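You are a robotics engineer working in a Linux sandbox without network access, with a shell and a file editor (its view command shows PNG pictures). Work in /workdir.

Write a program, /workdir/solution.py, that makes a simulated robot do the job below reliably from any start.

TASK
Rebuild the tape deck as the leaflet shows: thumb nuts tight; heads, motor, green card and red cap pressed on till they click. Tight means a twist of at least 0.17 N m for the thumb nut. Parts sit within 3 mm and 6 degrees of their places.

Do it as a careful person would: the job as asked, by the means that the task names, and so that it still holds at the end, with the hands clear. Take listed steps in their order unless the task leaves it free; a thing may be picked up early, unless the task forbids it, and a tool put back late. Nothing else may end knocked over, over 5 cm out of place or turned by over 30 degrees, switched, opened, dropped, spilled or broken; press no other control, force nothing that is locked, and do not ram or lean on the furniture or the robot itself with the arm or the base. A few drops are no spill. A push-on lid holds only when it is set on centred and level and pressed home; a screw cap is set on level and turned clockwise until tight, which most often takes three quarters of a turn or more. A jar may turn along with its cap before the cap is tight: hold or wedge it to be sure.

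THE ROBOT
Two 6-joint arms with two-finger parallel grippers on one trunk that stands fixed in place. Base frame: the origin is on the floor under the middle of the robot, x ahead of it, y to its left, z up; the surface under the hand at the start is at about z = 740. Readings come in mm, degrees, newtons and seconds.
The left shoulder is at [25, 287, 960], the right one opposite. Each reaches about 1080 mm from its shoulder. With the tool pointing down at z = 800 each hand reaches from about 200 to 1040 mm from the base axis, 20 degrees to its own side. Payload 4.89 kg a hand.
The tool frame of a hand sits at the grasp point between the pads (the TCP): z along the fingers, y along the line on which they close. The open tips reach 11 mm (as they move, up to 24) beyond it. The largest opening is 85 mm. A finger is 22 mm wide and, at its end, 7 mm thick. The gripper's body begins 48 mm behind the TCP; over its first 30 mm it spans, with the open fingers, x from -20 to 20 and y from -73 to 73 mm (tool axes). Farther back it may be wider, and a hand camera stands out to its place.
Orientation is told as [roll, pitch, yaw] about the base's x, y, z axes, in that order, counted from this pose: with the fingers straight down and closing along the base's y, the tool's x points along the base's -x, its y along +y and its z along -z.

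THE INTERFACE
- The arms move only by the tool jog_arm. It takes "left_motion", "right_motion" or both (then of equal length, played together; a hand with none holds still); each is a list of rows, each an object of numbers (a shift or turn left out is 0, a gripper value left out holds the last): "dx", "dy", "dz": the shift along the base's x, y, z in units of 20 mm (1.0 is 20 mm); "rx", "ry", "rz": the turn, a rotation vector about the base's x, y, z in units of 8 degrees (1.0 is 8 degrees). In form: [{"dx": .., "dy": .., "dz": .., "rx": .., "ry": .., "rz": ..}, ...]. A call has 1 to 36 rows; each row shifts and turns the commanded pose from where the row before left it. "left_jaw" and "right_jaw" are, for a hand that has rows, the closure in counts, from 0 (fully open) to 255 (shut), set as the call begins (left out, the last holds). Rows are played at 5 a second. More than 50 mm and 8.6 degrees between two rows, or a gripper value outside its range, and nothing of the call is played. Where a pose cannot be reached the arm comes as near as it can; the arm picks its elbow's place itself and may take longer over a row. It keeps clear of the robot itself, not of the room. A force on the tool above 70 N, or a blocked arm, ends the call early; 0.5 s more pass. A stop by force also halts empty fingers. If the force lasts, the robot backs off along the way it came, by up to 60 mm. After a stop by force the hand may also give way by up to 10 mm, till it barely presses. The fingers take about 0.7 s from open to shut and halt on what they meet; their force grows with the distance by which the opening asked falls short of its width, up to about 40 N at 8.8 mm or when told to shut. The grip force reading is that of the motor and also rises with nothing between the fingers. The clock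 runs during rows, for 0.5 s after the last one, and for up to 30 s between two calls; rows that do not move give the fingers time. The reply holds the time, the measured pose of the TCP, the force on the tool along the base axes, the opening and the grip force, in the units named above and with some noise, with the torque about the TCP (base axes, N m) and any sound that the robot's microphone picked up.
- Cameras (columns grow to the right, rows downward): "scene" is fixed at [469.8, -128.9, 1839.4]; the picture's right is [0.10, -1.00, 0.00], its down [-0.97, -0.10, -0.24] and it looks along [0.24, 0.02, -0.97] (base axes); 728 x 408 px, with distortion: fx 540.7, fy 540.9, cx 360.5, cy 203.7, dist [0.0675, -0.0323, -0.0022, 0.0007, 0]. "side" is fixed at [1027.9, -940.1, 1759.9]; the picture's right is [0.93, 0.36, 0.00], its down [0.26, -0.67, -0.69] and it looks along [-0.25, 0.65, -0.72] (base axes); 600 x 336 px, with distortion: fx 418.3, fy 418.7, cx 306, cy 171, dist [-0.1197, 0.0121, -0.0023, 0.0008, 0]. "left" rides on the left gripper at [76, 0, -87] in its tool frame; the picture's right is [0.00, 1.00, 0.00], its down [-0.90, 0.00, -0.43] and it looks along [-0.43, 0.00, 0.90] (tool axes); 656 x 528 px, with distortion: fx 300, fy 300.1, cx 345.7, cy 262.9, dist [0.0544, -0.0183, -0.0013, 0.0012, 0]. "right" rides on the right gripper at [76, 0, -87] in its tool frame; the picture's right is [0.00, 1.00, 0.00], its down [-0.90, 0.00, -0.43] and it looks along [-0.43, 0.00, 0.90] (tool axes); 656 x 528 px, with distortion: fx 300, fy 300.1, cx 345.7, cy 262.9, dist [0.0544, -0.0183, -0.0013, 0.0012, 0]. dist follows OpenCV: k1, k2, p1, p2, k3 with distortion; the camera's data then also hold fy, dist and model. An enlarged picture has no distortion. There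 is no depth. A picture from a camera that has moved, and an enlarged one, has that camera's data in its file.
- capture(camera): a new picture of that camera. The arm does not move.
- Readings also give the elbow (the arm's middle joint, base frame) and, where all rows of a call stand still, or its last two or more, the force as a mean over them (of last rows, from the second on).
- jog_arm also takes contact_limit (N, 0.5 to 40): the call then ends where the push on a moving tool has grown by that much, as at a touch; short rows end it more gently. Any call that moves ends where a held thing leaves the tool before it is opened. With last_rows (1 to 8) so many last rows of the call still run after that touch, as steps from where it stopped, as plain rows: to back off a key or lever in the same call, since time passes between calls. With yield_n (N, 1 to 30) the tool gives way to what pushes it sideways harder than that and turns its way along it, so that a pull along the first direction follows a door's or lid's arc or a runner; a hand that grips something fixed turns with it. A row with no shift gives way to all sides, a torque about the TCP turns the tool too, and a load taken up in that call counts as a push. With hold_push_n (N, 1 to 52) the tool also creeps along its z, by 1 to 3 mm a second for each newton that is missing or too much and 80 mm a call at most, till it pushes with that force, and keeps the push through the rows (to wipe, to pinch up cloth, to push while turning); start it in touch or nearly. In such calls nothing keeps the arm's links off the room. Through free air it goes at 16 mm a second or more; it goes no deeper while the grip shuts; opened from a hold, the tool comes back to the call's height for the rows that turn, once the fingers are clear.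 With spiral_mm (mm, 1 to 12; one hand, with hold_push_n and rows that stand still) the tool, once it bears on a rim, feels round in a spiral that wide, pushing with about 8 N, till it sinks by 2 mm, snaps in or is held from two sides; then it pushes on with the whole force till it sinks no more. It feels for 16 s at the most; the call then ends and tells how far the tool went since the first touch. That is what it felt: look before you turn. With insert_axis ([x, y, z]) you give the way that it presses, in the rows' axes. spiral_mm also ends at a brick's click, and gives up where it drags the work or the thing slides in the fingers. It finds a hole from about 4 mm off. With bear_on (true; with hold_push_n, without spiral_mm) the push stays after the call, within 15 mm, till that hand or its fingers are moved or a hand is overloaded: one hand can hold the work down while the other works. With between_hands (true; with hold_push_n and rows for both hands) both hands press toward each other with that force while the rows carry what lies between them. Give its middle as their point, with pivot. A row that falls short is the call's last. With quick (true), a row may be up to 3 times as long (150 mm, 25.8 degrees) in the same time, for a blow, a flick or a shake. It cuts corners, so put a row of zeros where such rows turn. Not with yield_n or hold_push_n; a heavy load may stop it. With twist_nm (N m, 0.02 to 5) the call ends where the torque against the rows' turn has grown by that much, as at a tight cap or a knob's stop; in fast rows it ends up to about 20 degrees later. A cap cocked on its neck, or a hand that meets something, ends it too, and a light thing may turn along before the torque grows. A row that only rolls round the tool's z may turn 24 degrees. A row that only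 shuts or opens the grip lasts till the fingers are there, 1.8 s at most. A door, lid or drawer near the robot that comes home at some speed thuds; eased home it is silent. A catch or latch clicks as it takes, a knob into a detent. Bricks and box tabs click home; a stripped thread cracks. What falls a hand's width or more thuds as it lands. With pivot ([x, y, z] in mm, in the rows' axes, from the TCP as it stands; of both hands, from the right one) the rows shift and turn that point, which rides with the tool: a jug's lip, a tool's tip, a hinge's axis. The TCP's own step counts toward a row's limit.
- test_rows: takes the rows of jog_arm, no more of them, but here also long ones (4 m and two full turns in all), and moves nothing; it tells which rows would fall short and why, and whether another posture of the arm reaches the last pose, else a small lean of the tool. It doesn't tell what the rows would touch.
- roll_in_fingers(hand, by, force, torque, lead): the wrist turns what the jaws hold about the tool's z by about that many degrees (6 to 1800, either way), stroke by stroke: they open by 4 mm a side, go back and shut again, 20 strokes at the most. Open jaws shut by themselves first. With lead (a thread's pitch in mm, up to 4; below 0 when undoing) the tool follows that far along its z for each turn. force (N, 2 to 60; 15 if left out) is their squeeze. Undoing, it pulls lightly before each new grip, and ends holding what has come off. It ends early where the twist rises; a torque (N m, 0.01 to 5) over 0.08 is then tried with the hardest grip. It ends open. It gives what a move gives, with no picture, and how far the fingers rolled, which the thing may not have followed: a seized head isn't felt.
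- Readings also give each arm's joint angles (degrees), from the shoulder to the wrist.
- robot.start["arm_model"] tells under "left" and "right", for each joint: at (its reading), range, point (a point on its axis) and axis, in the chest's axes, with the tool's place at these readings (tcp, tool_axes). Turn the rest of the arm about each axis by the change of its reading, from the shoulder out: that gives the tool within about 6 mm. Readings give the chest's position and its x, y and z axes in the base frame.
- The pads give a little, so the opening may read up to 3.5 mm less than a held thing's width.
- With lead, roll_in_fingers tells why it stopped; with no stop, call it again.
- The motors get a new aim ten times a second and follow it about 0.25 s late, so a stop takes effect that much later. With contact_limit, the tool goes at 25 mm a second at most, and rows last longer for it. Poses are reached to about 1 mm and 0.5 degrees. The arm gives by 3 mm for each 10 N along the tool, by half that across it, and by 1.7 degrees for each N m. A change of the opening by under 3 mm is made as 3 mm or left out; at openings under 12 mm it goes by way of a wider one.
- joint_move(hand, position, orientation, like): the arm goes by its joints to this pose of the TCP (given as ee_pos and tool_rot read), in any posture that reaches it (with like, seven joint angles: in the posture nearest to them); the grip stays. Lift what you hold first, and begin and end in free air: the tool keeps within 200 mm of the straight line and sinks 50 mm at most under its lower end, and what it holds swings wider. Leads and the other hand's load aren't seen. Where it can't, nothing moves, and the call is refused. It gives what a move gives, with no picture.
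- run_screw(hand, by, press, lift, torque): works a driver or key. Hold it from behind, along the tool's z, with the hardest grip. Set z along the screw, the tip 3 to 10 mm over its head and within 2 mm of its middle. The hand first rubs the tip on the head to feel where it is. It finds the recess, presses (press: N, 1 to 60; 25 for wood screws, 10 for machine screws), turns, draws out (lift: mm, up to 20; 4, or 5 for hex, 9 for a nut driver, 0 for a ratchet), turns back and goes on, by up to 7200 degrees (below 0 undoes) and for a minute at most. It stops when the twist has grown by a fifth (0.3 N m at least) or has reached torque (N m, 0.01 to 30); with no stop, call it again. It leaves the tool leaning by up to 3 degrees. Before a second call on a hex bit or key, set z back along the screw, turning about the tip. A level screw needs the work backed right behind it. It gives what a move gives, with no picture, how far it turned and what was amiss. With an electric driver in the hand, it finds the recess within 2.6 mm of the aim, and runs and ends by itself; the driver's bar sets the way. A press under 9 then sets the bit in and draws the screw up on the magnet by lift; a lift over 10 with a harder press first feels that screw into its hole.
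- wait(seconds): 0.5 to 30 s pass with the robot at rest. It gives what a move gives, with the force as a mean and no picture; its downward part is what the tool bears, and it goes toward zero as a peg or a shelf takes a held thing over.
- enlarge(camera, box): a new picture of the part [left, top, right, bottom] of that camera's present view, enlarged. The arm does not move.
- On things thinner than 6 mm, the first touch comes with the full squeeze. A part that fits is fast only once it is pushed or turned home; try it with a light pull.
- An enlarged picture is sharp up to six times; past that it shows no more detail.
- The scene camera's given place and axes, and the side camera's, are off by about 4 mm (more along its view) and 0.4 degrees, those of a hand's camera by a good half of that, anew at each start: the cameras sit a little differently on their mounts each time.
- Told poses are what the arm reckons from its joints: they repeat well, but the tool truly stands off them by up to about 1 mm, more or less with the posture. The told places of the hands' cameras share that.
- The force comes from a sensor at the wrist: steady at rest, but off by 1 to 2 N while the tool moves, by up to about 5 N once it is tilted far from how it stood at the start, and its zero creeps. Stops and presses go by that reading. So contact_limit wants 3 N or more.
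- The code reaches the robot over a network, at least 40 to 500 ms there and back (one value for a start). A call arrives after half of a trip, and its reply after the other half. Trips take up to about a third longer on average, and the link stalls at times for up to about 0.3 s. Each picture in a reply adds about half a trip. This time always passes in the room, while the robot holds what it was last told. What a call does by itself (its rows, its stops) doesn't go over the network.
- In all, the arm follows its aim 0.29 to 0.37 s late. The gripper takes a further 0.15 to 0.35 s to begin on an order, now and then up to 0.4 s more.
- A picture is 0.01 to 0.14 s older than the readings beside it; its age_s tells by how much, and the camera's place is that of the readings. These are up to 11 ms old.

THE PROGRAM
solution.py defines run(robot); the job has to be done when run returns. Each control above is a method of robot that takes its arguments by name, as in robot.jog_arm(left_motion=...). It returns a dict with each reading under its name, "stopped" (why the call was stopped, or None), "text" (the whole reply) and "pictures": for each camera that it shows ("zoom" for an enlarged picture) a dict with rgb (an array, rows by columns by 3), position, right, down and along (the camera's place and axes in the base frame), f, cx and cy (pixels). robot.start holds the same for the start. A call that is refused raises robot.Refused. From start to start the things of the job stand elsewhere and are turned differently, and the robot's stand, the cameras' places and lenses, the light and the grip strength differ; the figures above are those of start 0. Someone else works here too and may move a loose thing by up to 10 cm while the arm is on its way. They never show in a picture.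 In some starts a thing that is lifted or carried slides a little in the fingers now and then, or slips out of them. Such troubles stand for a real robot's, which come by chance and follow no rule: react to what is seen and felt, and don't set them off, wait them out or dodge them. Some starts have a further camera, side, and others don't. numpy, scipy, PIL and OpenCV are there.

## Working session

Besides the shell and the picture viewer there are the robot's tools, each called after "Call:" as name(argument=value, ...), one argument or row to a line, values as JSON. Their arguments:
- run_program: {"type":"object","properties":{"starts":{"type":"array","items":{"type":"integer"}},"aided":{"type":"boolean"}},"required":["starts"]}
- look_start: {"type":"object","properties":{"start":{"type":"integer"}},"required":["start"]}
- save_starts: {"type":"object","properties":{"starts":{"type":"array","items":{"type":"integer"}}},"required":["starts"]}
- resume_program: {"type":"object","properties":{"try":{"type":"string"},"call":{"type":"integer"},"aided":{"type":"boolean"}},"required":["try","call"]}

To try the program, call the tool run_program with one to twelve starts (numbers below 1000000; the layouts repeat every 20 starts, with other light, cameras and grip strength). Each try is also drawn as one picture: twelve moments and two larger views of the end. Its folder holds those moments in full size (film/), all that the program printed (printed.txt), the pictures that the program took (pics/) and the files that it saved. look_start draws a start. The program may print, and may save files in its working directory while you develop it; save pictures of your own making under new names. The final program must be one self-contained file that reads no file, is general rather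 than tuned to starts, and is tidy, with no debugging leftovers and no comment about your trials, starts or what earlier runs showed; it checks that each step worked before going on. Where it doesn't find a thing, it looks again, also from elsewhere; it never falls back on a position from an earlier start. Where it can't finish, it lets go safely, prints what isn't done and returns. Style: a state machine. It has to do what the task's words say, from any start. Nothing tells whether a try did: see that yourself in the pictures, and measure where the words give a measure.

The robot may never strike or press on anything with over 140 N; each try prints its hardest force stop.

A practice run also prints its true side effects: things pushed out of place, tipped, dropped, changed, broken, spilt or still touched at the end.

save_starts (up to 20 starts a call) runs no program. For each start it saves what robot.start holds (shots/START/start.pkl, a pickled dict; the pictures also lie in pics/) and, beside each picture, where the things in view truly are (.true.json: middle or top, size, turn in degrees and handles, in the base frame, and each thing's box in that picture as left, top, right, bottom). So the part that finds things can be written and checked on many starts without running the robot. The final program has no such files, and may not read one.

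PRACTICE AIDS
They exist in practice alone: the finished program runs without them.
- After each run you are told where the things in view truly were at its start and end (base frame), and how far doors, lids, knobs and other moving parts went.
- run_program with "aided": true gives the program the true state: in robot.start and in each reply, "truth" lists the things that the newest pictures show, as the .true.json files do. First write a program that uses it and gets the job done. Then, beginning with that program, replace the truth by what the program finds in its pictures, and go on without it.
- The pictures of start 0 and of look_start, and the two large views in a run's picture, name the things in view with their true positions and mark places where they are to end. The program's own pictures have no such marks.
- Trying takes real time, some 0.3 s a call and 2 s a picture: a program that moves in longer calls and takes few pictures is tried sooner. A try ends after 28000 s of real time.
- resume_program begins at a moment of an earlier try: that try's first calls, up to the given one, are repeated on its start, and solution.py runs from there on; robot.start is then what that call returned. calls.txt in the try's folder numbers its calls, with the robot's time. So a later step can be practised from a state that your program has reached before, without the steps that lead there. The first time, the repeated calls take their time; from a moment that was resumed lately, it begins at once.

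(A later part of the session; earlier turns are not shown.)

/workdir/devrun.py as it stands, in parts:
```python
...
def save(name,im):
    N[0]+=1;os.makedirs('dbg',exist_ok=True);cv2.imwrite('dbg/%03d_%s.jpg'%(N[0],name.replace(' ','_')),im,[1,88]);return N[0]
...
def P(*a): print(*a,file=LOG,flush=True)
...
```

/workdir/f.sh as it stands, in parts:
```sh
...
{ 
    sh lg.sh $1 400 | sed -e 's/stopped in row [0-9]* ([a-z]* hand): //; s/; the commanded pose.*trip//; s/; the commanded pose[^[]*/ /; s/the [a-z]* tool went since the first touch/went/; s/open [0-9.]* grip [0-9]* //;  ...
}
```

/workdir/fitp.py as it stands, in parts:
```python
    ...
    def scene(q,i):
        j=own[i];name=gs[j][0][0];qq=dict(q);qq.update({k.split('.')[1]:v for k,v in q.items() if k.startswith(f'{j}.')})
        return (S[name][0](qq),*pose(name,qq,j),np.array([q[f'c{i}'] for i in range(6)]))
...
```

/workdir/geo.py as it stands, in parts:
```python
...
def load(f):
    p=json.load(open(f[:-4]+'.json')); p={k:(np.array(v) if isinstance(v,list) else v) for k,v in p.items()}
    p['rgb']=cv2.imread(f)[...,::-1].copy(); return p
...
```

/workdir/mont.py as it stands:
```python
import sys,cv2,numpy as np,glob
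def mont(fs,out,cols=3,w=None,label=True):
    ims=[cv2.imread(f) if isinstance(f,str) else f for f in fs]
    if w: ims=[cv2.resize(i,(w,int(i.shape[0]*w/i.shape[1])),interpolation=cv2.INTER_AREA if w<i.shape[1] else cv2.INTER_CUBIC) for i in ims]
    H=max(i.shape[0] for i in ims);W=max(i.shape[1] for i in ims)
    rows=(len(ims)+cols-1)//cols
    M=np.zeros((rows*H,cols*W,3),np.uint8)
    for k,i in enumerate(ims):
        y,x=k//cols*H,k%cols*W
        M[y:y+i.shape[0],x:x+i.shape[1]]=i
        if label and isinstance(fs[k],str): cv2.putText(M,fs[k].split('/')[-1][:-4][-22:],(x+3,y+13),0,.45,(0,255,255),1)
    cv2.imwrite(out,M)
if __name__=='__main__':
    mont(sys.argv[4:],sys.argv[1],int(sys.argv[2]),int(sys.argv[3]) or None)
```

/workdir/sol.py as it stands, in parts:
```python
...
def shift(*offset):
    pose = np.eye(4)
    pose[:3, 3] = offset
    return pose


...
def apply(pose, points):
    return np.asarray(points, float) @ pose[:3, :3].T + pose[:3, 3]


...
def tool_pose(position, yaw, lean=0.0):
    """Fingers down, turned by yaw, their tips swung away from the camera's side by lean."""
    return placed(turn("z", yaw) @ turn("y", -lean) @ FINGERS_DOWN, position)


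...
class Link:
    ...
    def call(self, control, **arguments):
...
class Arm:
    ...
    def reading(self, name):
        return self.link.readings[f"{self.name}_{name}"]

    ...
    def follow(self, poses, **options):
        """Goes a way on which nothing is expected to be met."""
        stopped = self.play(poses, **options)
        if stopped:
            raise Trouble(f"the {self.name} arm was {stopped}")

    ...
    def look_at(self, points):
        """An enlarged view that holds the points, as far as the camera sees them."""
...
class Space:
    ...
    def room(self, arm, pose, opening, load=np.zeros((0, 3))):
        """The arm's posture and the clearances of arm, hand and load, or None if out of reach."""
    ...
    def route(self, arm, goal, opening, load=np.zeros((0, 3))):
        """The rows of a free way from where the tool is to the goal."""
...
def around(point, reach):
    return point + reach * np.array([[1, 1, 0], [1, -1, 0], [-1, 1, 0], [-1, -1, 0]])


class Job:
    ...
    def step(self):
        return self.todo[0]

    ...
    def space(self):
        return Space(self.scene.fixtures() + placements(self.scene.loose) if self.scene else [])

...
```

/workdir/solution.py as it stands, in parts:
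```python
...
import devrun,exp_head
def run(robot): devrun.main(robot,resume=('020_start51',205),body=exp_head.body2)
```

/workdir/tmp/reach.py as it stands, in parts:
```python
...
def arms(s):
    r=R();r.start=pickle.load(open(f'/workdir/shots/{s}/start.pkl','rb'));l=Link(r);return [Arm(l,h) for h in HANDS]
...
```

```bash
cd /workdir && cut -c1-200 runs/022_start51/log.txt | tail -n +12
```

```text
  #3 held [-0.85 -0.2  32.32] change [ 0.15 -0.01 -0.08  0.    0.73  0.  ] support 0.93 [0.91 0.93]
  #4 deck change [-0.16  0.6   0.    0.   -0.    0.13] support 0.96
inward [ 0.45 -0.89 -0.  ]
  off (-1.2, 0) touch [-1.41 -0.01  8.95]
      12 [-1.52  0.21  8.84] [ 0.    0.43 -0.2 ] [-2.6, -1.5, 13.5] [-0.05, 0.12, 0.03] None
      20 [-1.51  0.22  8.84] [ 0.    0.23 -0.2 ] [-2.2, -0.9, 19.0] [-0.05, 0.08, 0.01] None
   up None [-0.1, -0.5, -0.5]
  #5 held [-1.   -0.17 32.71] change [-0.14  0.03  0.4   0.   -0.6   0.  ] support 0.87 [0.83 0.87]
  #6 after old [-1.2  -1.61 16.95] new [-1.77 -1.27 16.95] yaw -179.8 sup 0.85 0.85
  off (0, 1.2) touch [-0.18  1.62  7.64]
      12 [-0.08  0.68  6.24] [ 0.2   0.03 -0.03] [-3.2, -1.7, 12.8] [-0.01, 0.1, 0.05] None
      20 [0.07 0.4  4.74] [ 0.3  -0.18 -0.13] [-3.2, -0.6, 19.7] [-0.09, 0.04, 0.02] None
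   up None [0.3, 0.1, -0.1]
  #7 held [-1.02 -0.09 32.71] change [-0.02  0.09 -0.   -0.    0.    0.  ] support 0.87 [0.93 0.85]
  #8 after old [ 0.75  0.59 18.24] new [ 0.59  0.44 18.24] yaw 179.8 sup 0.96 0.87
  off (0, -1.2) touch [-0.11 -0.35  6.35]
      12 [-0.17  0.33  5.86] [ 0.5  -0.77  0.18] [0.0, 0.4, 12.7] [-0.04, 0.04, 0.03] None
      20 [0.14 0.03 4.56] [ 0.5  -0.77  0.18] [-1.6, -0.9, 19.2] [0.02, 0.15, 0.02] None
   up None [0.3, -0.4, -0.4]
  #9 held [-1.03 -0.11 32.71] change [-0.02 -0.02 -0.    0.   -0.    0.  ] support 0.88 [0.94 0.88]
  #10 after old [ 0.47 -2.6  17.44] new [-0.05 -0.87 17.44] yaw -179.9 sup 0.99 0.87
  off (1.2, 0) touch [0.7  0.67 6.75]
      12 [0.55 0.44 6.46] [ 0.09 -0.67 -0.25] [-0.6, 0.0, 12.1] [0.05, 0.04, 0.03] None
      20 [0.14 0.21 4.56] [ 0.29 -0.98 -0.25] [0.1, 0.9, 18.9] [0.09, -0.03, 0.03] None
   up None [0.6, -0.3, -0.4]
  #11 held [-1.04 -0.11 32.71] change [-0.01 -0.   -0.    0.   -0.    0.  ] support 0.86 [0.92 0.87]
  #12 after old [ 2.67 -1.67 17.34] new [ 1.85 -0.74 17.33] yaw -179.9 sup 1.00 0.85
  off (-1, 1.2) touch [-0.64  2.05  8.15]
      12 [-0.6   2.05  8.15] [ 0.1  -0.18  0.02] [-0.3, -0.4, 12.5] [0.05, 0.07, 0.03] None
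      20 [-0.6   2.02  8.15] [ 0.09 -0.48  0.02] [0.4, -0.9, 19.7] [-0.05, 0.06, 0.02] None
   up None [0.2, -0.3, -0.1]
  #13 held [-1.05 -0.12 32.71] change [-0.01 -0.01  0.    0.   -0.    0.  ] support 0.86 [0.92 0.87]
  #14 after old [-0.25 -0.18 17.74] new [-0.59 -0.23 17.74] yaw 180.0 sup 0.97 0.85
  off (0, 0) touch [0.04 0.53 6.64]
      12 [0.05 0.3  6.35] [ 0.29 -0.28  0.03] [-0.8, 0.4, 12.6] [-0.03, 0.05, 0.03] None
      20 [-0.16  0.17  4.55] [ 0.49 -0.58  0.04] [0.6, 1.1, 19.4] [0.11, 0.03, 0.04] None
   up None [0.0, -0.4, -0.3]
  #15 held [-1.06 -0.05 32.71] change [-0.01  0.07 -0.   -0.    0.    0.  ] support 0.86 [0.92 0.86]
  #16 after old [ 1.26 -1.89 18.14] new [ 0.66 -0.81 18.14] yaw -180.0 sup 0.99 0.87
END real=204 wall=17:42:14 mem=144
```

```bash
cd /workdir && cat >> tmp/exp_head.py <<'EOF'
def body3(job):
    arm=job.arms[1];other=job.arms[0];step=job.step
    pl=apply(job.scene.deck,step.place)
    v=arm.look_at(around(pl,30));save('a',v.rgb[...,::-1])
    P(arm.pose,arm.opening,arm.reading('wrist_force'))
    for yaw in (0,):
        pose=tool_pose(pl+np.array([0,30,10]),-90,50)@shift(0,0,-60)
        r=job.space().room(other,pose,OPEN);P(r)
        other.follow(job.space().route(other,pose,OPEN))
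        v=other.look_at(around(pl,30));save('b',v.rgb[...,::-1])
    for i in range(3):
        r=job.link.call("roll_in_fingers", hand=arm.name, by=80, torque=1.15 * TIGHT, lead=PITCH)
        P(r['text'])
        v=other.look_at(around(pl,30));save('b',v.rgb[...,::-1])
EOF
sed -i "s/('020_start51',205),body=exp_head.body2)/('020_start53',441),body=exp_head.body3)/" solution.py; cat solution.py; sed -n 448,458p runs/020_start53/calls.txt | cut -c1-200
```

```text
import sys; sys.path[:0]=['/workdir','/workdir/tmp']
import devrun,exp_head
def run(robot): devrun.main(robot,resume=('020_start53',441),body=exp_head.body3)
448 1088.4 s enlarge
449 1090.8 s jog_arm
450 1094.7 s jog_arm
451 1095.0 s enlarge
452 1096.8 s jog_arm
453 1098.6 s jog_arm
454 1118.9 s roll_in_fingers
455 1120.7 s jog_arm
456 1121.9 s jog_arm
457 1125.3 s jog_arm
458 1127.8 s roll_in_fingers
```

Call:
resume_program(
  try="020_start53",
  call=453,
)

```text
start 53: the program ran to its end; ended at 1146 s after 9 calls; force stops 0; side effects: none; picture: runs/023_start53/film.png
truly, at the start (base frame, mm): deck chassis middle [731.0, -61.0, 779.0], turned -89.0 degrees; dull drum half middle [694.0, 134.0, 752.0], turned -94.0 degrees; shiny drum half middle [507.0, -282.0, 751.0], turned -113.0 degrees; large cam gear middle [848.0, 377.0, 749.0], turned 1.0 degrees; reel table middle [790.0, -280.0, 751.0], turned -5.0 degrees; reel table middle [645.0, 276.0, 751.0], turned 96.0 degrees; idler gear middle [719.0, -405.0, 748.0], turned 97.0 degrees; small gear middle [872.0, 76.0, 748.0], turned -43.0 degrees; guide roller middle [674.0, -384.0, 750.0], turned -172.0 degrees; guide roller middle [820.0, 321.0, 750.0], turned -176.0 degrees; pinch roller middle [500.0,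 -51.0, 751.0], turned 180.0 degrees; bridge bar middle [573.0, -44.0, 744.0], turned -96.0 degrees; roller cap middle [484.0, 62.0, 745.0], turned 135.0 degrees; loading motor middle [619.0, -247.0, 752.0], turned -165.0 degrees; erase head middle [522.0, 222.0, 747.0], turned 6.0 degrees; audio head middle [672.0, -265.0, 748.0], turned -91.0 degrees
truly, at the end (base frame, mm): deck chassis middle [732.0, -61.0, 779.0], turned -89.0 degrees; dull drum half middle [768.0, -31.0, 782.0], turned 26.0 degrees; shiny drum half middle [768.0, -30.0, 795.0], turned -81.0 degrees; large cam gear middle [676.0, -160.0, 775.0], turned 2.0 degrees; reel table middle [675.0, 4.0, 777.0], turned -34.0 degrees; reel table middle [676.0, -86.0, 777.0], turned 68.0 degrees; idler gear middle [676.0, -41.0, 774.0], turned 159.0 degrees; small gear middle [716.0, -165.0, 774.0], turned -72.0 degrees; guide roller middle [751.0, -84.0, 779.0], turned -95.0 degrees; guide roller middle [749.0, 23.0, 779.0], turned 124.0 degrees; pinch roller middle [754.0, -127.0, 779.0], turned 148.0 degrees; bridge bar middle [814.0, -59.0, 804.0], turned -89.0 degrees; roller cap middle [753.0, -127.0, 796.0], turned -164.0 degrees; loading motor middle [756.0, -170.0, 783.0], turned 48.0 degrees; erase head middle [726.0, 55.0, 779.0], turned 91.0 degrees; audio head middle [787.0, -94.0, 778.0], turned -89.0 degrees
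```

```bash
cd /workdir && cut -c1-260 runs/023_start53/log.txt | grep -v -E '^(left_|chest|right_(joint|elbow))' ; ls runs/023_start53/dbg; python3 mont.py tmp/o.png 3 480 runs/023_start53/dbg/*.jpg
```

```text
wall 17:57:38
[[ -0.86  -0.51  -0.01 812.9 ]
 [ -0.51   0.86   0.    59.9 ]
 [  0.01   0.01  -1.   840.9 ]
 [  0.     0.     0.     1.  ]] 24.0 [-2.2, 1.3, -4.2]
(Posture(joints=array([[ 381.59,  434.8 , 1237.46],
       [ 706.41,  442.74, 1018.06],
       [ 712.25,  315.88, 1018.06],
       [ 826.96,  321.16, 1011.77]]), stretch=649.3761393175637, azimuth=2.635277316155816, twist=-94.0956668366634), np.float64(94.7912107296911), np.float64(94.7912107296911))
time_s: 1113.9
right_ee_pos: [813.4, 59.8, 843.2]
right_tool_rot: [0.2, 0.3, -49.2]
right_wrist_force: [0.3, 0.5, -0.2]
right_mean force: [0.2, 0.06, -0.13]
right_moment: [-0.08, 0.05, 0.0]
right_opening: 35.6
right_grip_force: 0.0
fingers rolled: 80.0
strokes: 2
time_s: 1122.4
right_ee_pos: [812.9, 59.0, 843.1]
right_tool_rot: [-0.2, 0.1, -128.9]
right_wrist_force: [0.5, 0.0, -0.2]
right_mean force: [0.49, -0.2, -0.07]
right_moment: [-0.01, 0.09, 0.0]
right_opening: 36.1
right_grip_force: 0.1
fingers rolled: 80.0
strokes: 2
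time_s: 1145.1
right_ee_pos: [812.6, 59.2, 842.6]
right_tool_rot: [0.2, 0.7, -89.0]
right_wrist_force: [0.6, -0.3, 0.1]
right_mean force: [0.51, -0.35, -0.04]
right_moment: [0.03, 0.1, 0.0]
right_opening: 36.1
right_grip_force: 0.0
fingers rolled: 80.0
strokes: 2
END real=91 wall=17:59:09 mem=117
001_a.jpg
002_b.jpg
003_b.jpg
004_b.jpg
005_b.jpg
```

View /workdir/tmp/o.png

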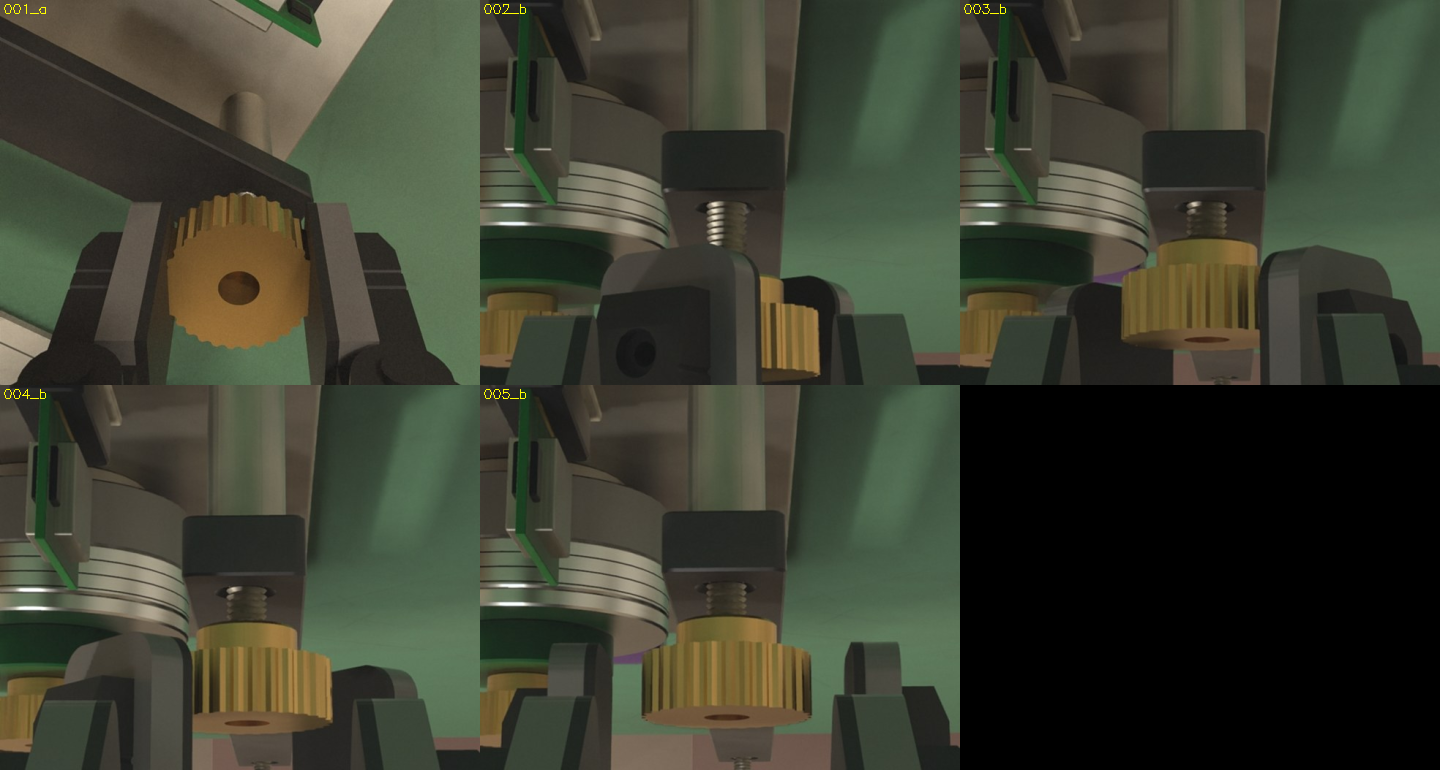

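```bash
cd /workdir && cat >> tmp/exp_head.py <<'EOF'
def body4(job):
    arm=job.arms[1];step=job.step
    pl=apply(job.scene.deck,step.place)
    r=job.link.call("roll_in_fingers", hand=arm.name, by=1800, torque=1.15 * TIGHT, lead=PITCH)
    P(r['text'])
    v=arm.look_at(around(pl,50));save('a',v.rgb[...,::-1])
EOF
sed -i "s/body3/body4/" solution.py
```

```text
(no output)
```

Call:
resume_program(
  try="020_start53",
  call=453,
)

```text
start 53: the program ran to its end; ended at 1120 s after 2 calls; force stops 0; side effects: td chassis is still touched; picture: runs/024_start53/film.png
truly, at the start (base frame, mm): deck chassis middle [731.0, -61.0, 779.0], turned -89.0 degrees; dull drum half middle [694.0, 134.0, 752.0], turned -94.0 degrees; shiny drum half middle [507.0, -282.0, 751.0], turned -113.0 degrees; large cam gear middle [848.0, 377.0, 749.0], turned 1.0 degrees; reel table middle [790.0, -280.0, 751.0], turned -5.0 degrees; reel table middle [645.0, 276.0, 751.0], turned 96.0 degrees; idler gear middle [719.0, -405.0, 748.0], turned 97.0 degrees; small gear middle [872.0, 76.0, 748.0], turned -43.0 degrees; guide roller middle [674.0, -384.0, 750.0], turned -172.0 degrees; guide roller middle [820.0, 321.0, 750.0], turned -176.0 degrees; pinch roller middle [500.0, -51.0, 751.0], turned 180.0 degrees; bridge bar middle [573.0, -44.0, 744.0], turned -96.0 degrees; roller cap middle [484.0, 62.0, 745.0], turned 135.0 degrees; loading motor middle [619.0, -247.0, 752.0], turned -165.0 degrees; erase head middle [522.0, 222.0, 747.0], turned 6.0 degrees; audio head middle [672.0, -265.0, 748.0], turned -91.0 degrees
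truly, at the end (base frame, mm): deck chassis middle [733.0, -60.0, 779.0], turned -89.0 degrees; dull drum half middle [769.0, -30.0, 782.0], turned 26.0 degrees; shiny drum half middle [769.0, -30.0, 795.0], turned -81.0 degrees; large cam gear middle [676.0, -159.0, 775.0], turned 1.0 degrees; reel table middle [676.0, 5.0, 777.0], turned -35.0 degrees; reel table middle [677.0, -85.0, 777.0], turned 67.0 degrees; idler gear middle [676.0, -40.0, 774.0], turned 159.0 degrees; small gear middle [717.0, -165.0, 774.0], turned -72.0 degrees; guide roller middle [751.0, -84.0, 779.0], turned -95.0 degrees; guide roller middle [749.0, 24.0, 779.0], turned 124.0 degrees; pinch roller middle [754.0, -126.0, 779.0], turned 148.0 degrees; bridge bar middle [815.0, -59.0, 804.0], turned -89.0 degrees; roller cap middle [754.0, -126.0, 796.0], turned -164.0 degrees; loading motor middle [756.0, -170.0, 783.0], turned 48.0 degrees; erase head middle [727.0, 56.0, 779.0], turned 91.0 degrees; audio head middle [787.0, -93.0, 778.0], turned -89.0 degrees
```

```bash
cd /workdir && cut -c1-260 runs/024_start53/log.txt | grep -v -E '^(left_|chest|right_(joint|elbow))'; for s in 45 47 48 50 52 53; do grep -A3 "== lower \[thumb" runs/020_start$s/log.txt | grep -E "lowered" | cut -c1-130; done
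```

```text
wall 18:44:32
time_s: 1118.8
right_ee_pos: [813.5, 59.3, 842.6]
right_tool_rot: [0.6, 0.1, 50.8]
right_wrist_force: [0.4, 0.0, 0.9]
right_mean force: [-1.03, -0.26, 3.84]
right_moment: [-0.01, 0.05, 0.0]
right_opening: 0.0
right_grip_force: 32.8
fingers rolled: 160.0
strokes: 2
stopped: the grip shut on nothing
END real=50 wall=18:45:22 mem=96
   lowered off [-0.26 -0.09  5.77  0.19  0.06 -0.24] open 24.1 grip 32 F [0.5, 0.1, 0.6] M [-0.03, 0.0, 0.03] stop=stopped in row 
   lowered off [-0.38  0.18  6.48  0.11 -0.4   0.32] open 24.1 grip 32 F [0.1, -0.3, 0.6] M [0.07, 0.05, -0.02] stop=stopped in ro
   lowered off [ 0.05  0.02  6.38  0.08 -0.27  0.09] open 24.1 grip 32 F [-0.5, -0.1, 0.9] M [0.06, -0.06, -0.05] stop=stopped in 
   lowered off [ 0.55  0.39  5.8   0.22  0.01 -0.19] open 24.0 grip 39 F [0.1, -0.4, 1.6] M [0.07, 0.01, 0.02] stop=stopped in row
   lowered off [-0.1   0.1   6.37  0.32  0.02 -0.27] open 24.0 grip 39 F [-1.6, 0.8, 2.7] M [-0.02, -0.19, 0.01] stop=stopped in r
   lowered off [-0.45 -0.17  6.3  -0.    0.   -0.1 ] open 24.0 grip 38 F [-1.1, 0.8, 1.4] M [-0.07, -0.09, 0.01] stop=stopped in r
   lowered off [-0.04 -0.33  5.77 -0.05  0.08  0.16] open 24.0 grip 44 F [-0.3, -0.1, 1.3] M [0.03, -0.04, 0.01] stop=stopped in r
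   lowered off [0.16 0.42 6.4  0.12 0.08 0.04] open 24.0 grip 44 F [-0.4, 0.7, 0.9] M [-0.08, -0.01, 0.01] stop=stopped in row 6 (
   lowered off [ 0.21 -0.16  6.16  0.12 -0.38 -0.11] open 24.0 grip 44 F [1.0, 0.1, 1.2] M [-0.03, 0.18, 0.01] stop=stopped in row
   lowered off [-0.57 -0.28  5.7   0.09  0.05 -0.21] open 24.0 grip 36 F [0.4, 0.4, 0.9] M [0.02, 0.05, 0.01] stop=stopped in row 
   lowered off [-0.13 -0.19  6.41  0.13  0.06 -0.03] open 24.0 grip 36 F [-0.8, 0.3, 0.5] M [-0.03, -0.06, 0.02] stop=stopped in r
   lowered off [-0.27 -0.26  6.01 -0.04  0.2  -0.15] open 24.0 grip 36 F [-0.5, 2.8, 0.8] M [-0.38, -0.05, 0.01] stop=stopped in r
   lowered off [-0.15  0.02  5.86 -0.08 -0.27 -0.08] open 23.9 grip 37 F [-0.6, -0.4, 0.2] M [0.01, -0.05, 0.04] stop=stopped in r
   lowered off [-0.43 -0.06  6.22 -0.    0.   -0.01] open 23.9 grip 37 F [0.1, 0.5, -0.2] M [-0.08, -0.05, 0.01] stop=stopped in r
   lowered off [-0.02  0.13  6.31 -0.    0.   -0.3 ] open 23.9 grip 37 F [1.2, -1.0, 0.0] M [0.11, 0.13, 0.0] stop=stopped in row 
   lowered off [-0.05 -0.56  5.68  0.13 -0.18  0.07] open 24.0 grip 41 F [1.2, 0.1, 0.8] M [-0.05, 0.07, 0.02] stop=stopped in row
   lowered off [-0.44  0.11  5.73  0.1   0.41 -0.17] open 24.0 grip 41 F [-2.2, 1.3, -4.2] M [0.0, 0.01, 0.01] stop=stopped in row
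   lowered off [-0.47 -0.21  6.54 -0.24  0.21  0.17] open 24.0 grip 41 F [0.8, 0.3, 1.7] M [-0.04, 0.03, 0.0] stop=stopped in row 
```

```bash
cd /workdir && python3 - <<'EOF'
import pickle,glob
S=pickle.load(open(sorted(glob.glob('shots/*/start.pkl'))[0],'rb'))
for j in S['arm_model']['right']['joints'] if 'joints' in S['arm_model']['right'] else S['arm_model']['right']: print(j)
EOF
cat >> tmp/exp_head.py <<'EOF'
def body5(job):
    arm=job.arms[1];step=job.step
    pl=apply(job.scene.deck,step.place)
    sh=lambda r,t:P(t,arm.pose[:3,3],arm.reading('tool_rot'),arm.reading('wrist_force'),arm.reading('moment'),arm.opening,r['stopped'],arm.reading('joint angles')[-1])
    r=arm.jog([{}]*3+[{"rz":-2}]*6+[{}],hold_push_n=6);sh(r,'turn')
    r=arm.jog([{}]*3);sh(r,'rest')
    r=arm.jog([{'dz':.15},{},{},{}]);sh(r,'pull')
    r=arm.jog([{'dz':-.15},{},{},{}]);sh(r,'back')
    r=job.link.call("roll_in_fingers", hand=arm.name, by=1800, torque=1.15 * TIGHT, lead=PITCH);sh(r,'roll')
    P(r['text'][-100:])
    v=arm.look_at(around(pl,50));save('a',v.rgb[...,::-1])
EOF
sed -i "s/body4/body5/" solution.py
```

```text
at
range
point
axis
slides
tcp
tool_axes
```

Call:
resume_program(
  try="020_start53",
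  call=453,
)

```text
start 53: the program ran to its end; ended at 1171 s after 6 calls; force stops 0; side effects: none; picture: runs/025_start53/film.png
truly, at the start (base frame, mm): deck chassis middle [731.0, -61.0, 779.0], turned -89.0 degrees; dull drum half middle [694.0, 134.0, 752.0], turned -94.0 degrees; shiny drum half middle [507.0, -282.0, 751.0], turned -113.0 degrees; large cam gear middle [848.0, 377.0, 749.0], turned 1.0 degrees; reel table middle [790.0, -280.0, 751.0], turned -5.0 degrees; reel table middle [645.0, 276.0, 751.0], turned 96.0 degrees; idler gear middle [719.0, -405.0, 748.0], turned 97.0 degrees; small gear middle [872.0, 76.0, 748.0], turned -43.0 degrees; guide roller middle [674.0, -384.0, 750.0], turned -172.0 degrees; guide roller middle [820.0, 321.0, 750.0], turned -176.0 degrees; pinch roller middle [500.0, -51.0, 751.0], turned 180.0 degrees; bridge bar middle [573.0, -44.0, 744.0], turned -96.0 degrees; roller cap middle [484.0, 62.0, 745.0], turned 135.0 degrees; loading motor middle [619.0, -247.0, 752.0], turned -165.0 degrees; erase head middle [522.0, 222.0, 747.0], turned 6.0 degrees; audio head middle [672.0, -265.0, 748.0], turned -91.0 degrees
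truly, at the end (base frame, mm): deck chassis middle [733.0, -61.0, 779.0], turned -89.0 degrees; dull drum half middle [768.0, -30.0, 782.0], turned 26.0 degrees; shiny drum half middle [769.0, -30.0, 795.0], turned -81.0 degrees; large cam gear middle [676.0, -159.0, 775.0], turned 1.0 degrees; reel table middle [676.0, 4.0, 777.0], turned -35.0 degrees; reel table middle [677.0, -85.0, 777.0], turned 67.0 degrees; idler gear middle [676.0, -40.0, 774.0], turned 159.0 degrees; small gear middle [717.0, -165.0, 774.0], turned -72.0 degrees; guide roller middle [751.0, -84.0, 779.0], turned -95.0 degrees; guide roller middle [749.0, 23.0, 779.0], turned 124.0 degrees; pinch roller middle [754.0, -126.0, 779.0], turned 148.0 degrees; bridge bar middle [815.0, -59.0, 804.0], turned -89.0 degrees; roller cap middle [754.0, -126.0, 796.0], turned -164.0 degrees; loading motor middle [756.0, -170.0, 783.0], turned 48.0 degrees; erase head middle [727.0, 55.0, 779.0], turned 91.0 degrees; audio head middle [787.0, -94.0, 778.0], turned -89.0 degrees
```

```bash
cd /workdir && cut -c1-260 runs/025_start53/log.txt
```

```text
wall 18:48:19
turn [813.5  58.3 840.4] [0.2, 0.0, -64.9] [-5.0, -4.0, 5.2] [-0.05, 0.07, 0.03] 24.0 None 88.7
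rest [813.5  58.4 840.4] [0.2, 0.0, -64.9] [-5.0, -4.2, 5.3] [-0.01, 0.08, 0.03] 24.0 None 88.7
pull [813.5  58.4 840.4] [0.3, 0.0, -64.9] [-3.4, -2.8, 0.5] [-0.03, 0.0, 0.02] 24.0 None 88.7
back [813.5  58.4 840.3] [0.3, 0.0, -64.9] [-3.7, -3.2, 3.8] [-0.06, 0.06, 0.01] 24.0 None 88.7
roll [812.7  59.3 838.2] [0.8, -0.7, -125.3] [0.3, 0.1, 0.0] [-0.03, 0.04, 0.0] 35.6 None 149.4
.1]
chest axes: [[1.0, 0.0, 0.0], [0.0, 1.0, 0.0], [0.0, 0.0, 1.0]]
fingers rolled: 960.0
strokes: 6
END real=182 wall=18:51:21 mem=95
```

```bash
cd /workdir && for f in runs/01[5-9]_*/log.txt runs/020_*/log.txt; do grep -n -E "TROUBLE" $f | grep -v "there is no" | sed -e "s#^#$(echo $f | cut -d/ -f2) #" | cut -c1-110; done; grep -l -i "slip" runs/020_start49/* 2>/dev/null; ls runs/020_start49
```

```text
017_start25 156:  TROUBLE the audio head does not go on open 22.0 grip 37 F [0.2, -2.1, 0.0] M [0.03, 0.04, 0.
017_start25 166:  TROUBLE the audio head does not go on open 22.0 grip 36 F [0.0, 1.1, 1.4] M [0.07, 0.03, 0.0
017_start25 176:  TROUBLE the audio head does not go on open 22.0 grip 37 F [0.4, 1.5, 2.3] M [0.05, 0.1, 0.01
017_start25 197:  TROUBLE the audio head does not go on open 22.0 grip 37 F [-1.4, -0.2, 0.7] M [0.01, 0.05, 0
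017_start25 207:  TROUBLE the audio head does not go on open 22.0 grip 37 F [1.0, 0.5, 1.7] M [0.0, 0.01, -0.0
017_start25 217:  TROUBLE the audio head does not go on open 22.0 grip 37 F [-0.4, 1.5, 1.7] M [-0.12, 0.03, -
017_start25 238:  TROUBLE the audio head does not go on open 22.0 grip 37 F [-0.5, 1.2, 1.3] M [0.05, 0.02, 0.
017_start25 248:  TROUBLE the audio head does not go on open 22.0 grip 37 F [0.5, 1.1, 3.0] M [0.01, 0.01, 0.0
017_start25 258:  TROUBLE the audio head does not go on open 22.0 grip 36 F [-0.1, 1.1, 1.9] M [0.02, 0.0, 0.0
017_start25 279:  TROUBLE the audio head does not go on open 22.0 grip 37 F [0.5, 0.6, 1.3] M [0.07, 0.1, -0.0
017_start31 22:  TROUBLE the fingers missed the dull drum half open 0.0 grip 34 F [0.2, 0.0, 0.7] M [0.01, 0.0
017_start31 177:  TROUBLE the audio head does not go on open 22.0 grip 43 F [-0.2, 0.4, 0.7] M [-0.04, 0.19, 0
017_start31 187:  TROUBLE the audio head does not go on open 22.0 grip 43 F [0.1, 0.5, 1.1] M [-0.05, 0.17, 0.
017_start31 197:  TROUBLE the audio head does not go on open 22.0 grip 43 F [2.1, 0.1, 0.4] M [-0.05, 0.05, 0.
017_start31 218:  TROUBLE the audio head does not go on open 22.0 grip 43 F [1.5, 1.0, 1.3] M [-0.06, 0.1, 0.0
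017_start31 228:  TROUBLE the audio head does not go on open 22.0 grip 43 F [1.2, 0.3, 0.9] M [0.03, 0.16, 0.0
017_start31 238:  TROUBLE the audio head does not go on open 22.0 grip 43 F [1.1, 0.9, 0.9] M [-0.04, 0.17, 0.
017_start31 259:  TROUBLE the audio head does not go on open 22.0 grip 43 F [1.3, 1.6, -0.6] M [0.06, 0.05, 0.
017_start31 269:  TROUBLE the audio head does not go on open 22.0 grip 42 F [1.3, 0.6, 0.3] M [-0.06, 0.12, 0.
017_start31 279:  TROUBLE the audio head does not go on open 22.0 grip 42 F [1.2, 0.3, 0.6] M [-0.01, 0.11, 0.
017_start31 300:  TROUBLE the audio head does not go on open 22.0 grip 43 F [0.8, 0.3, 0.8] M [0.02, 0.15, 0.0
019_start40 155:  TROUBLE the right arm was stopped in row 6 (right hand): the held thing left the tool; the c
019_start40 497:  TROUBLE the right arm was stopped in row 9 (right hand): the held thing left the tool; the c
019_start42 42:  TROUBLE the fingers missed the shiny drum half open 0.0 grip 28 F [0.6, 0.3, 0.6] M [-0.04, 0
019_start42 174:  TROUBLE the audio head does not go on open 22.0 grip 40 F [1.5, 0.8, 1.8] M [-0.05, -0.16, 0
019_start42 197:  TROUBLE the audio head does not click open 84.4 grip 0 F [-0.9, 0.1, 0.1] M [0.01, -0.1, 0.0
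019_start43 171:  TROUBLE the left arm was stopped in row 5 (left hand): the held thing left the tool; the com
019_start43 388:  TROUBLE the right arm was stopped in row 10 (right hand): the held thing left the tool; the 
019_start44 173:  TROUBLE the audio head does not go on open 21.9 grip 32 F [0.5, -0.4, 0.7] M [-0.07, -0.02, 
019_start44 183:  TROUBLE the audio head does not go on open 21.9 grip 32 F [0.1, -1.1, -0.2] M [-0.12, 0.01, 
019_start44 193:  TROUBLE the audio head does not go on open 21.9 grip 32 F [-1.3, 0.9, 0.3] M [-0.14, 0.06, 0
019_start44 214:  TROUBLE the audio head does not go on open 21.9 grip 32 F [0.0, 1.8, 0.4] M [-0.06, 0.05, 0.
020_start45 369:  TROUBLE the left arm was stopped in row 7 (left hand): the held thing left the tool; the com
020_start47 42:  TROUBLE the fingers missed the shiny drum half open 0.0 grip 32 F [0.9, 0.1, 0.5] M [-0.02, 0
020_start47 193:  TROUBLE the left arm was stopped in row 5 (left hand): the held thing left the tool; the com
020_start48 22:  TROUBLE the fingers missed the dull drum half open 0.0 grip 33 F [0.3, 0.5, 0.9] M [-0.05, 0.
020_start49 88:  TROUBLE the right arm was stopped in row 5 (right hand): the held thing left the tool; the co
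020_start49 139:  TROUBLE the right arm was stopped in row 6 (right hand): the held thing left the tool; the c
020_start50 98:  TROUBLE the fingers missed the pinch roller open 0.0 grip 28 F [-0.4, 1.0, 0.6] M [-0.14, -0.
020_start51 120:  TROUBLE the fingers missed the guide roller open 0.0 grip 35 F [-0.2, 0.5, -0.1] M [-0.07, -
020_start51 204:  TROUBLE the fingers missed the audio head open 0.0 grip 32 F [-0.3, -0.3, 0.6] M [0.02, -0.0
020_start53 90:  TROUBLE the fingers missed the pinch roller open 0.0 grip 34 F [0.4, 0.1, 0.1] M [-0.02, 0.05
020_start53 404:  TROUBLE the large cam gear does not go on open 15.6 grip 41 F [-3.5, 3.3, 13.3] M [-0.04, 0.
020_start53 470:  TROUBLE the fingers missed the thumb nut open 0.0 grip 30 F [0.2, -0.1, 0.0] M [-0.01, 0.04,
calls.txt
ck
dbg
film
film.png
log.txt
pics
printed.txt
solution.py
views
```

```bash
cd /workdir; for f in runs/019_*/log.txt runs/020_*/log.txt; do grep -B12 -A8 "held thing left" $f | grep -E "plan |lifted|TROUBLE|== (aim|set_aside|pick)|SOUND" | sed -e "s#^#$(echo $f | cut -d/ -f2 | cut -c10-) #" -e 's/the [a-z]* arm was stopped in//; s/the commanded pose.*//; s/open.*//' | cut -c1-120; done
```

```text
40 == pick [audio head] call 183 t=477 real=415
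40   plan right 5.4 w22 (770,-344,766 y-74 l45) (732,-275,766 y-0 l-45) aside
40    SOUND 189 ['heard: thud']
40   TROUBLE  row 6 (right hand): the held thing left the tool; 
40 == pick [audio head] call 195 t=509 real=440
40   plan right 5.4 w22 (774,-333,766 y-78 l45) (732,-275,766 y-0 l-45) aside
40 == pick [thumb nut] call 524 t=1269 real=1357
40   plan right 0.1 w25 (626,-433,766 y-0 l0) (634,-136,834 y13 l0) mounts
40    lifted 
40 == aim [thumb nut] call 530 t=1278 real=1362
40   TROUBLE  row 9 (right hand): the held thing left the tool; 
40 == pick [thumb nut] call 537 t=1288 real=1369
40   plan right 0.1 w25 (634,-224,766 y30 l-0) (634,-136,834 y13 l0) mounts
43 == pick [audio head] call 201 t=633 real=538
43   plan left 9.5 w22 (924,69,767 y-50 l-25) (733,-135,761 y-150 l65) aside
43    lifted 
43 == set_aside [audio head] call 207 t=649 real=546
43   TROUBLE  row 5 (left hand): the held thing left the tool; 
43   TROUBLE there is no audio head that a hand can take 
43 == pick [white reel table] call 438 t=1173 real=1011
43   plan right 1.3 w17 (806,-346,770 y75 l-0) (738,152,796 y31 l-0) mounts
43    lifted 
43 == aim [white reel table] call 444 t=1186 real=1019
43    SOUND 445 ['heard: thud']
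43   TROUBLE  row 10 (right hand): the held thing left the tool; 
43 == pick [white reel table] call 451 t=1199 real=1027
43   plan right 1.1 w17 (768,-134,770 y30 l-0) (738,152,796 y31 l-0) mounts
45 == pick [small gear] call 380 t=903 real=1112
45   plan left 2.0 w13 (847,207,770 y0 l-0) (698,-19,796 y-29 l-0) mounts
45    lifted 
45 == aim [small gear] call 386 t=914 real=1122
45    SOUND 387 ['heard: thud']
45   TROUBLE  row 7 (left hand): the held thing left the tool; 
45   TROUBLE there is no small gear that a hand can take 
47 == pick [erase head] call 213 t=559 real=720
47   plan left 6.7 w16 (809,366,767 y125 l-35) (785,392,764 y60 l55) aside
47   TROUBLE  row 5 (left hand): the held thing left the tool; 
47 == pick [erase head] call 225 t=590 real=755
47   plan left 6.1 w14 (779,374,766 y-36 l-45) (809,365,766 y60 l45) aside
49 == pick [pinch roller] call 115 t=347 real=456
49   plan right 0.9 w17 (882,-99,769 y15 l-0) (759,-178,797 y2 l-0) mounts
49   TROUBLE  row 5 (right hand): the held thing left the tool; 
49 == pick [pinch roller] call 127 t=373 real=476
49   plan right 0.9 w17 (883,-98,769 y30 l-0) (759,-178,797 y2 l-0) mounts
49 == pick [guide roller] call 164 t=438 real=543
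49   plan right 0.2 w13 (848,-315,769 y0 l-0) (755,-136,798 y77 l0) mounts
49   TROUBLE  row 6 (right hand): the held thing left the tool; 
49   TROUBLE there is no guide roller that a hand can take 
```

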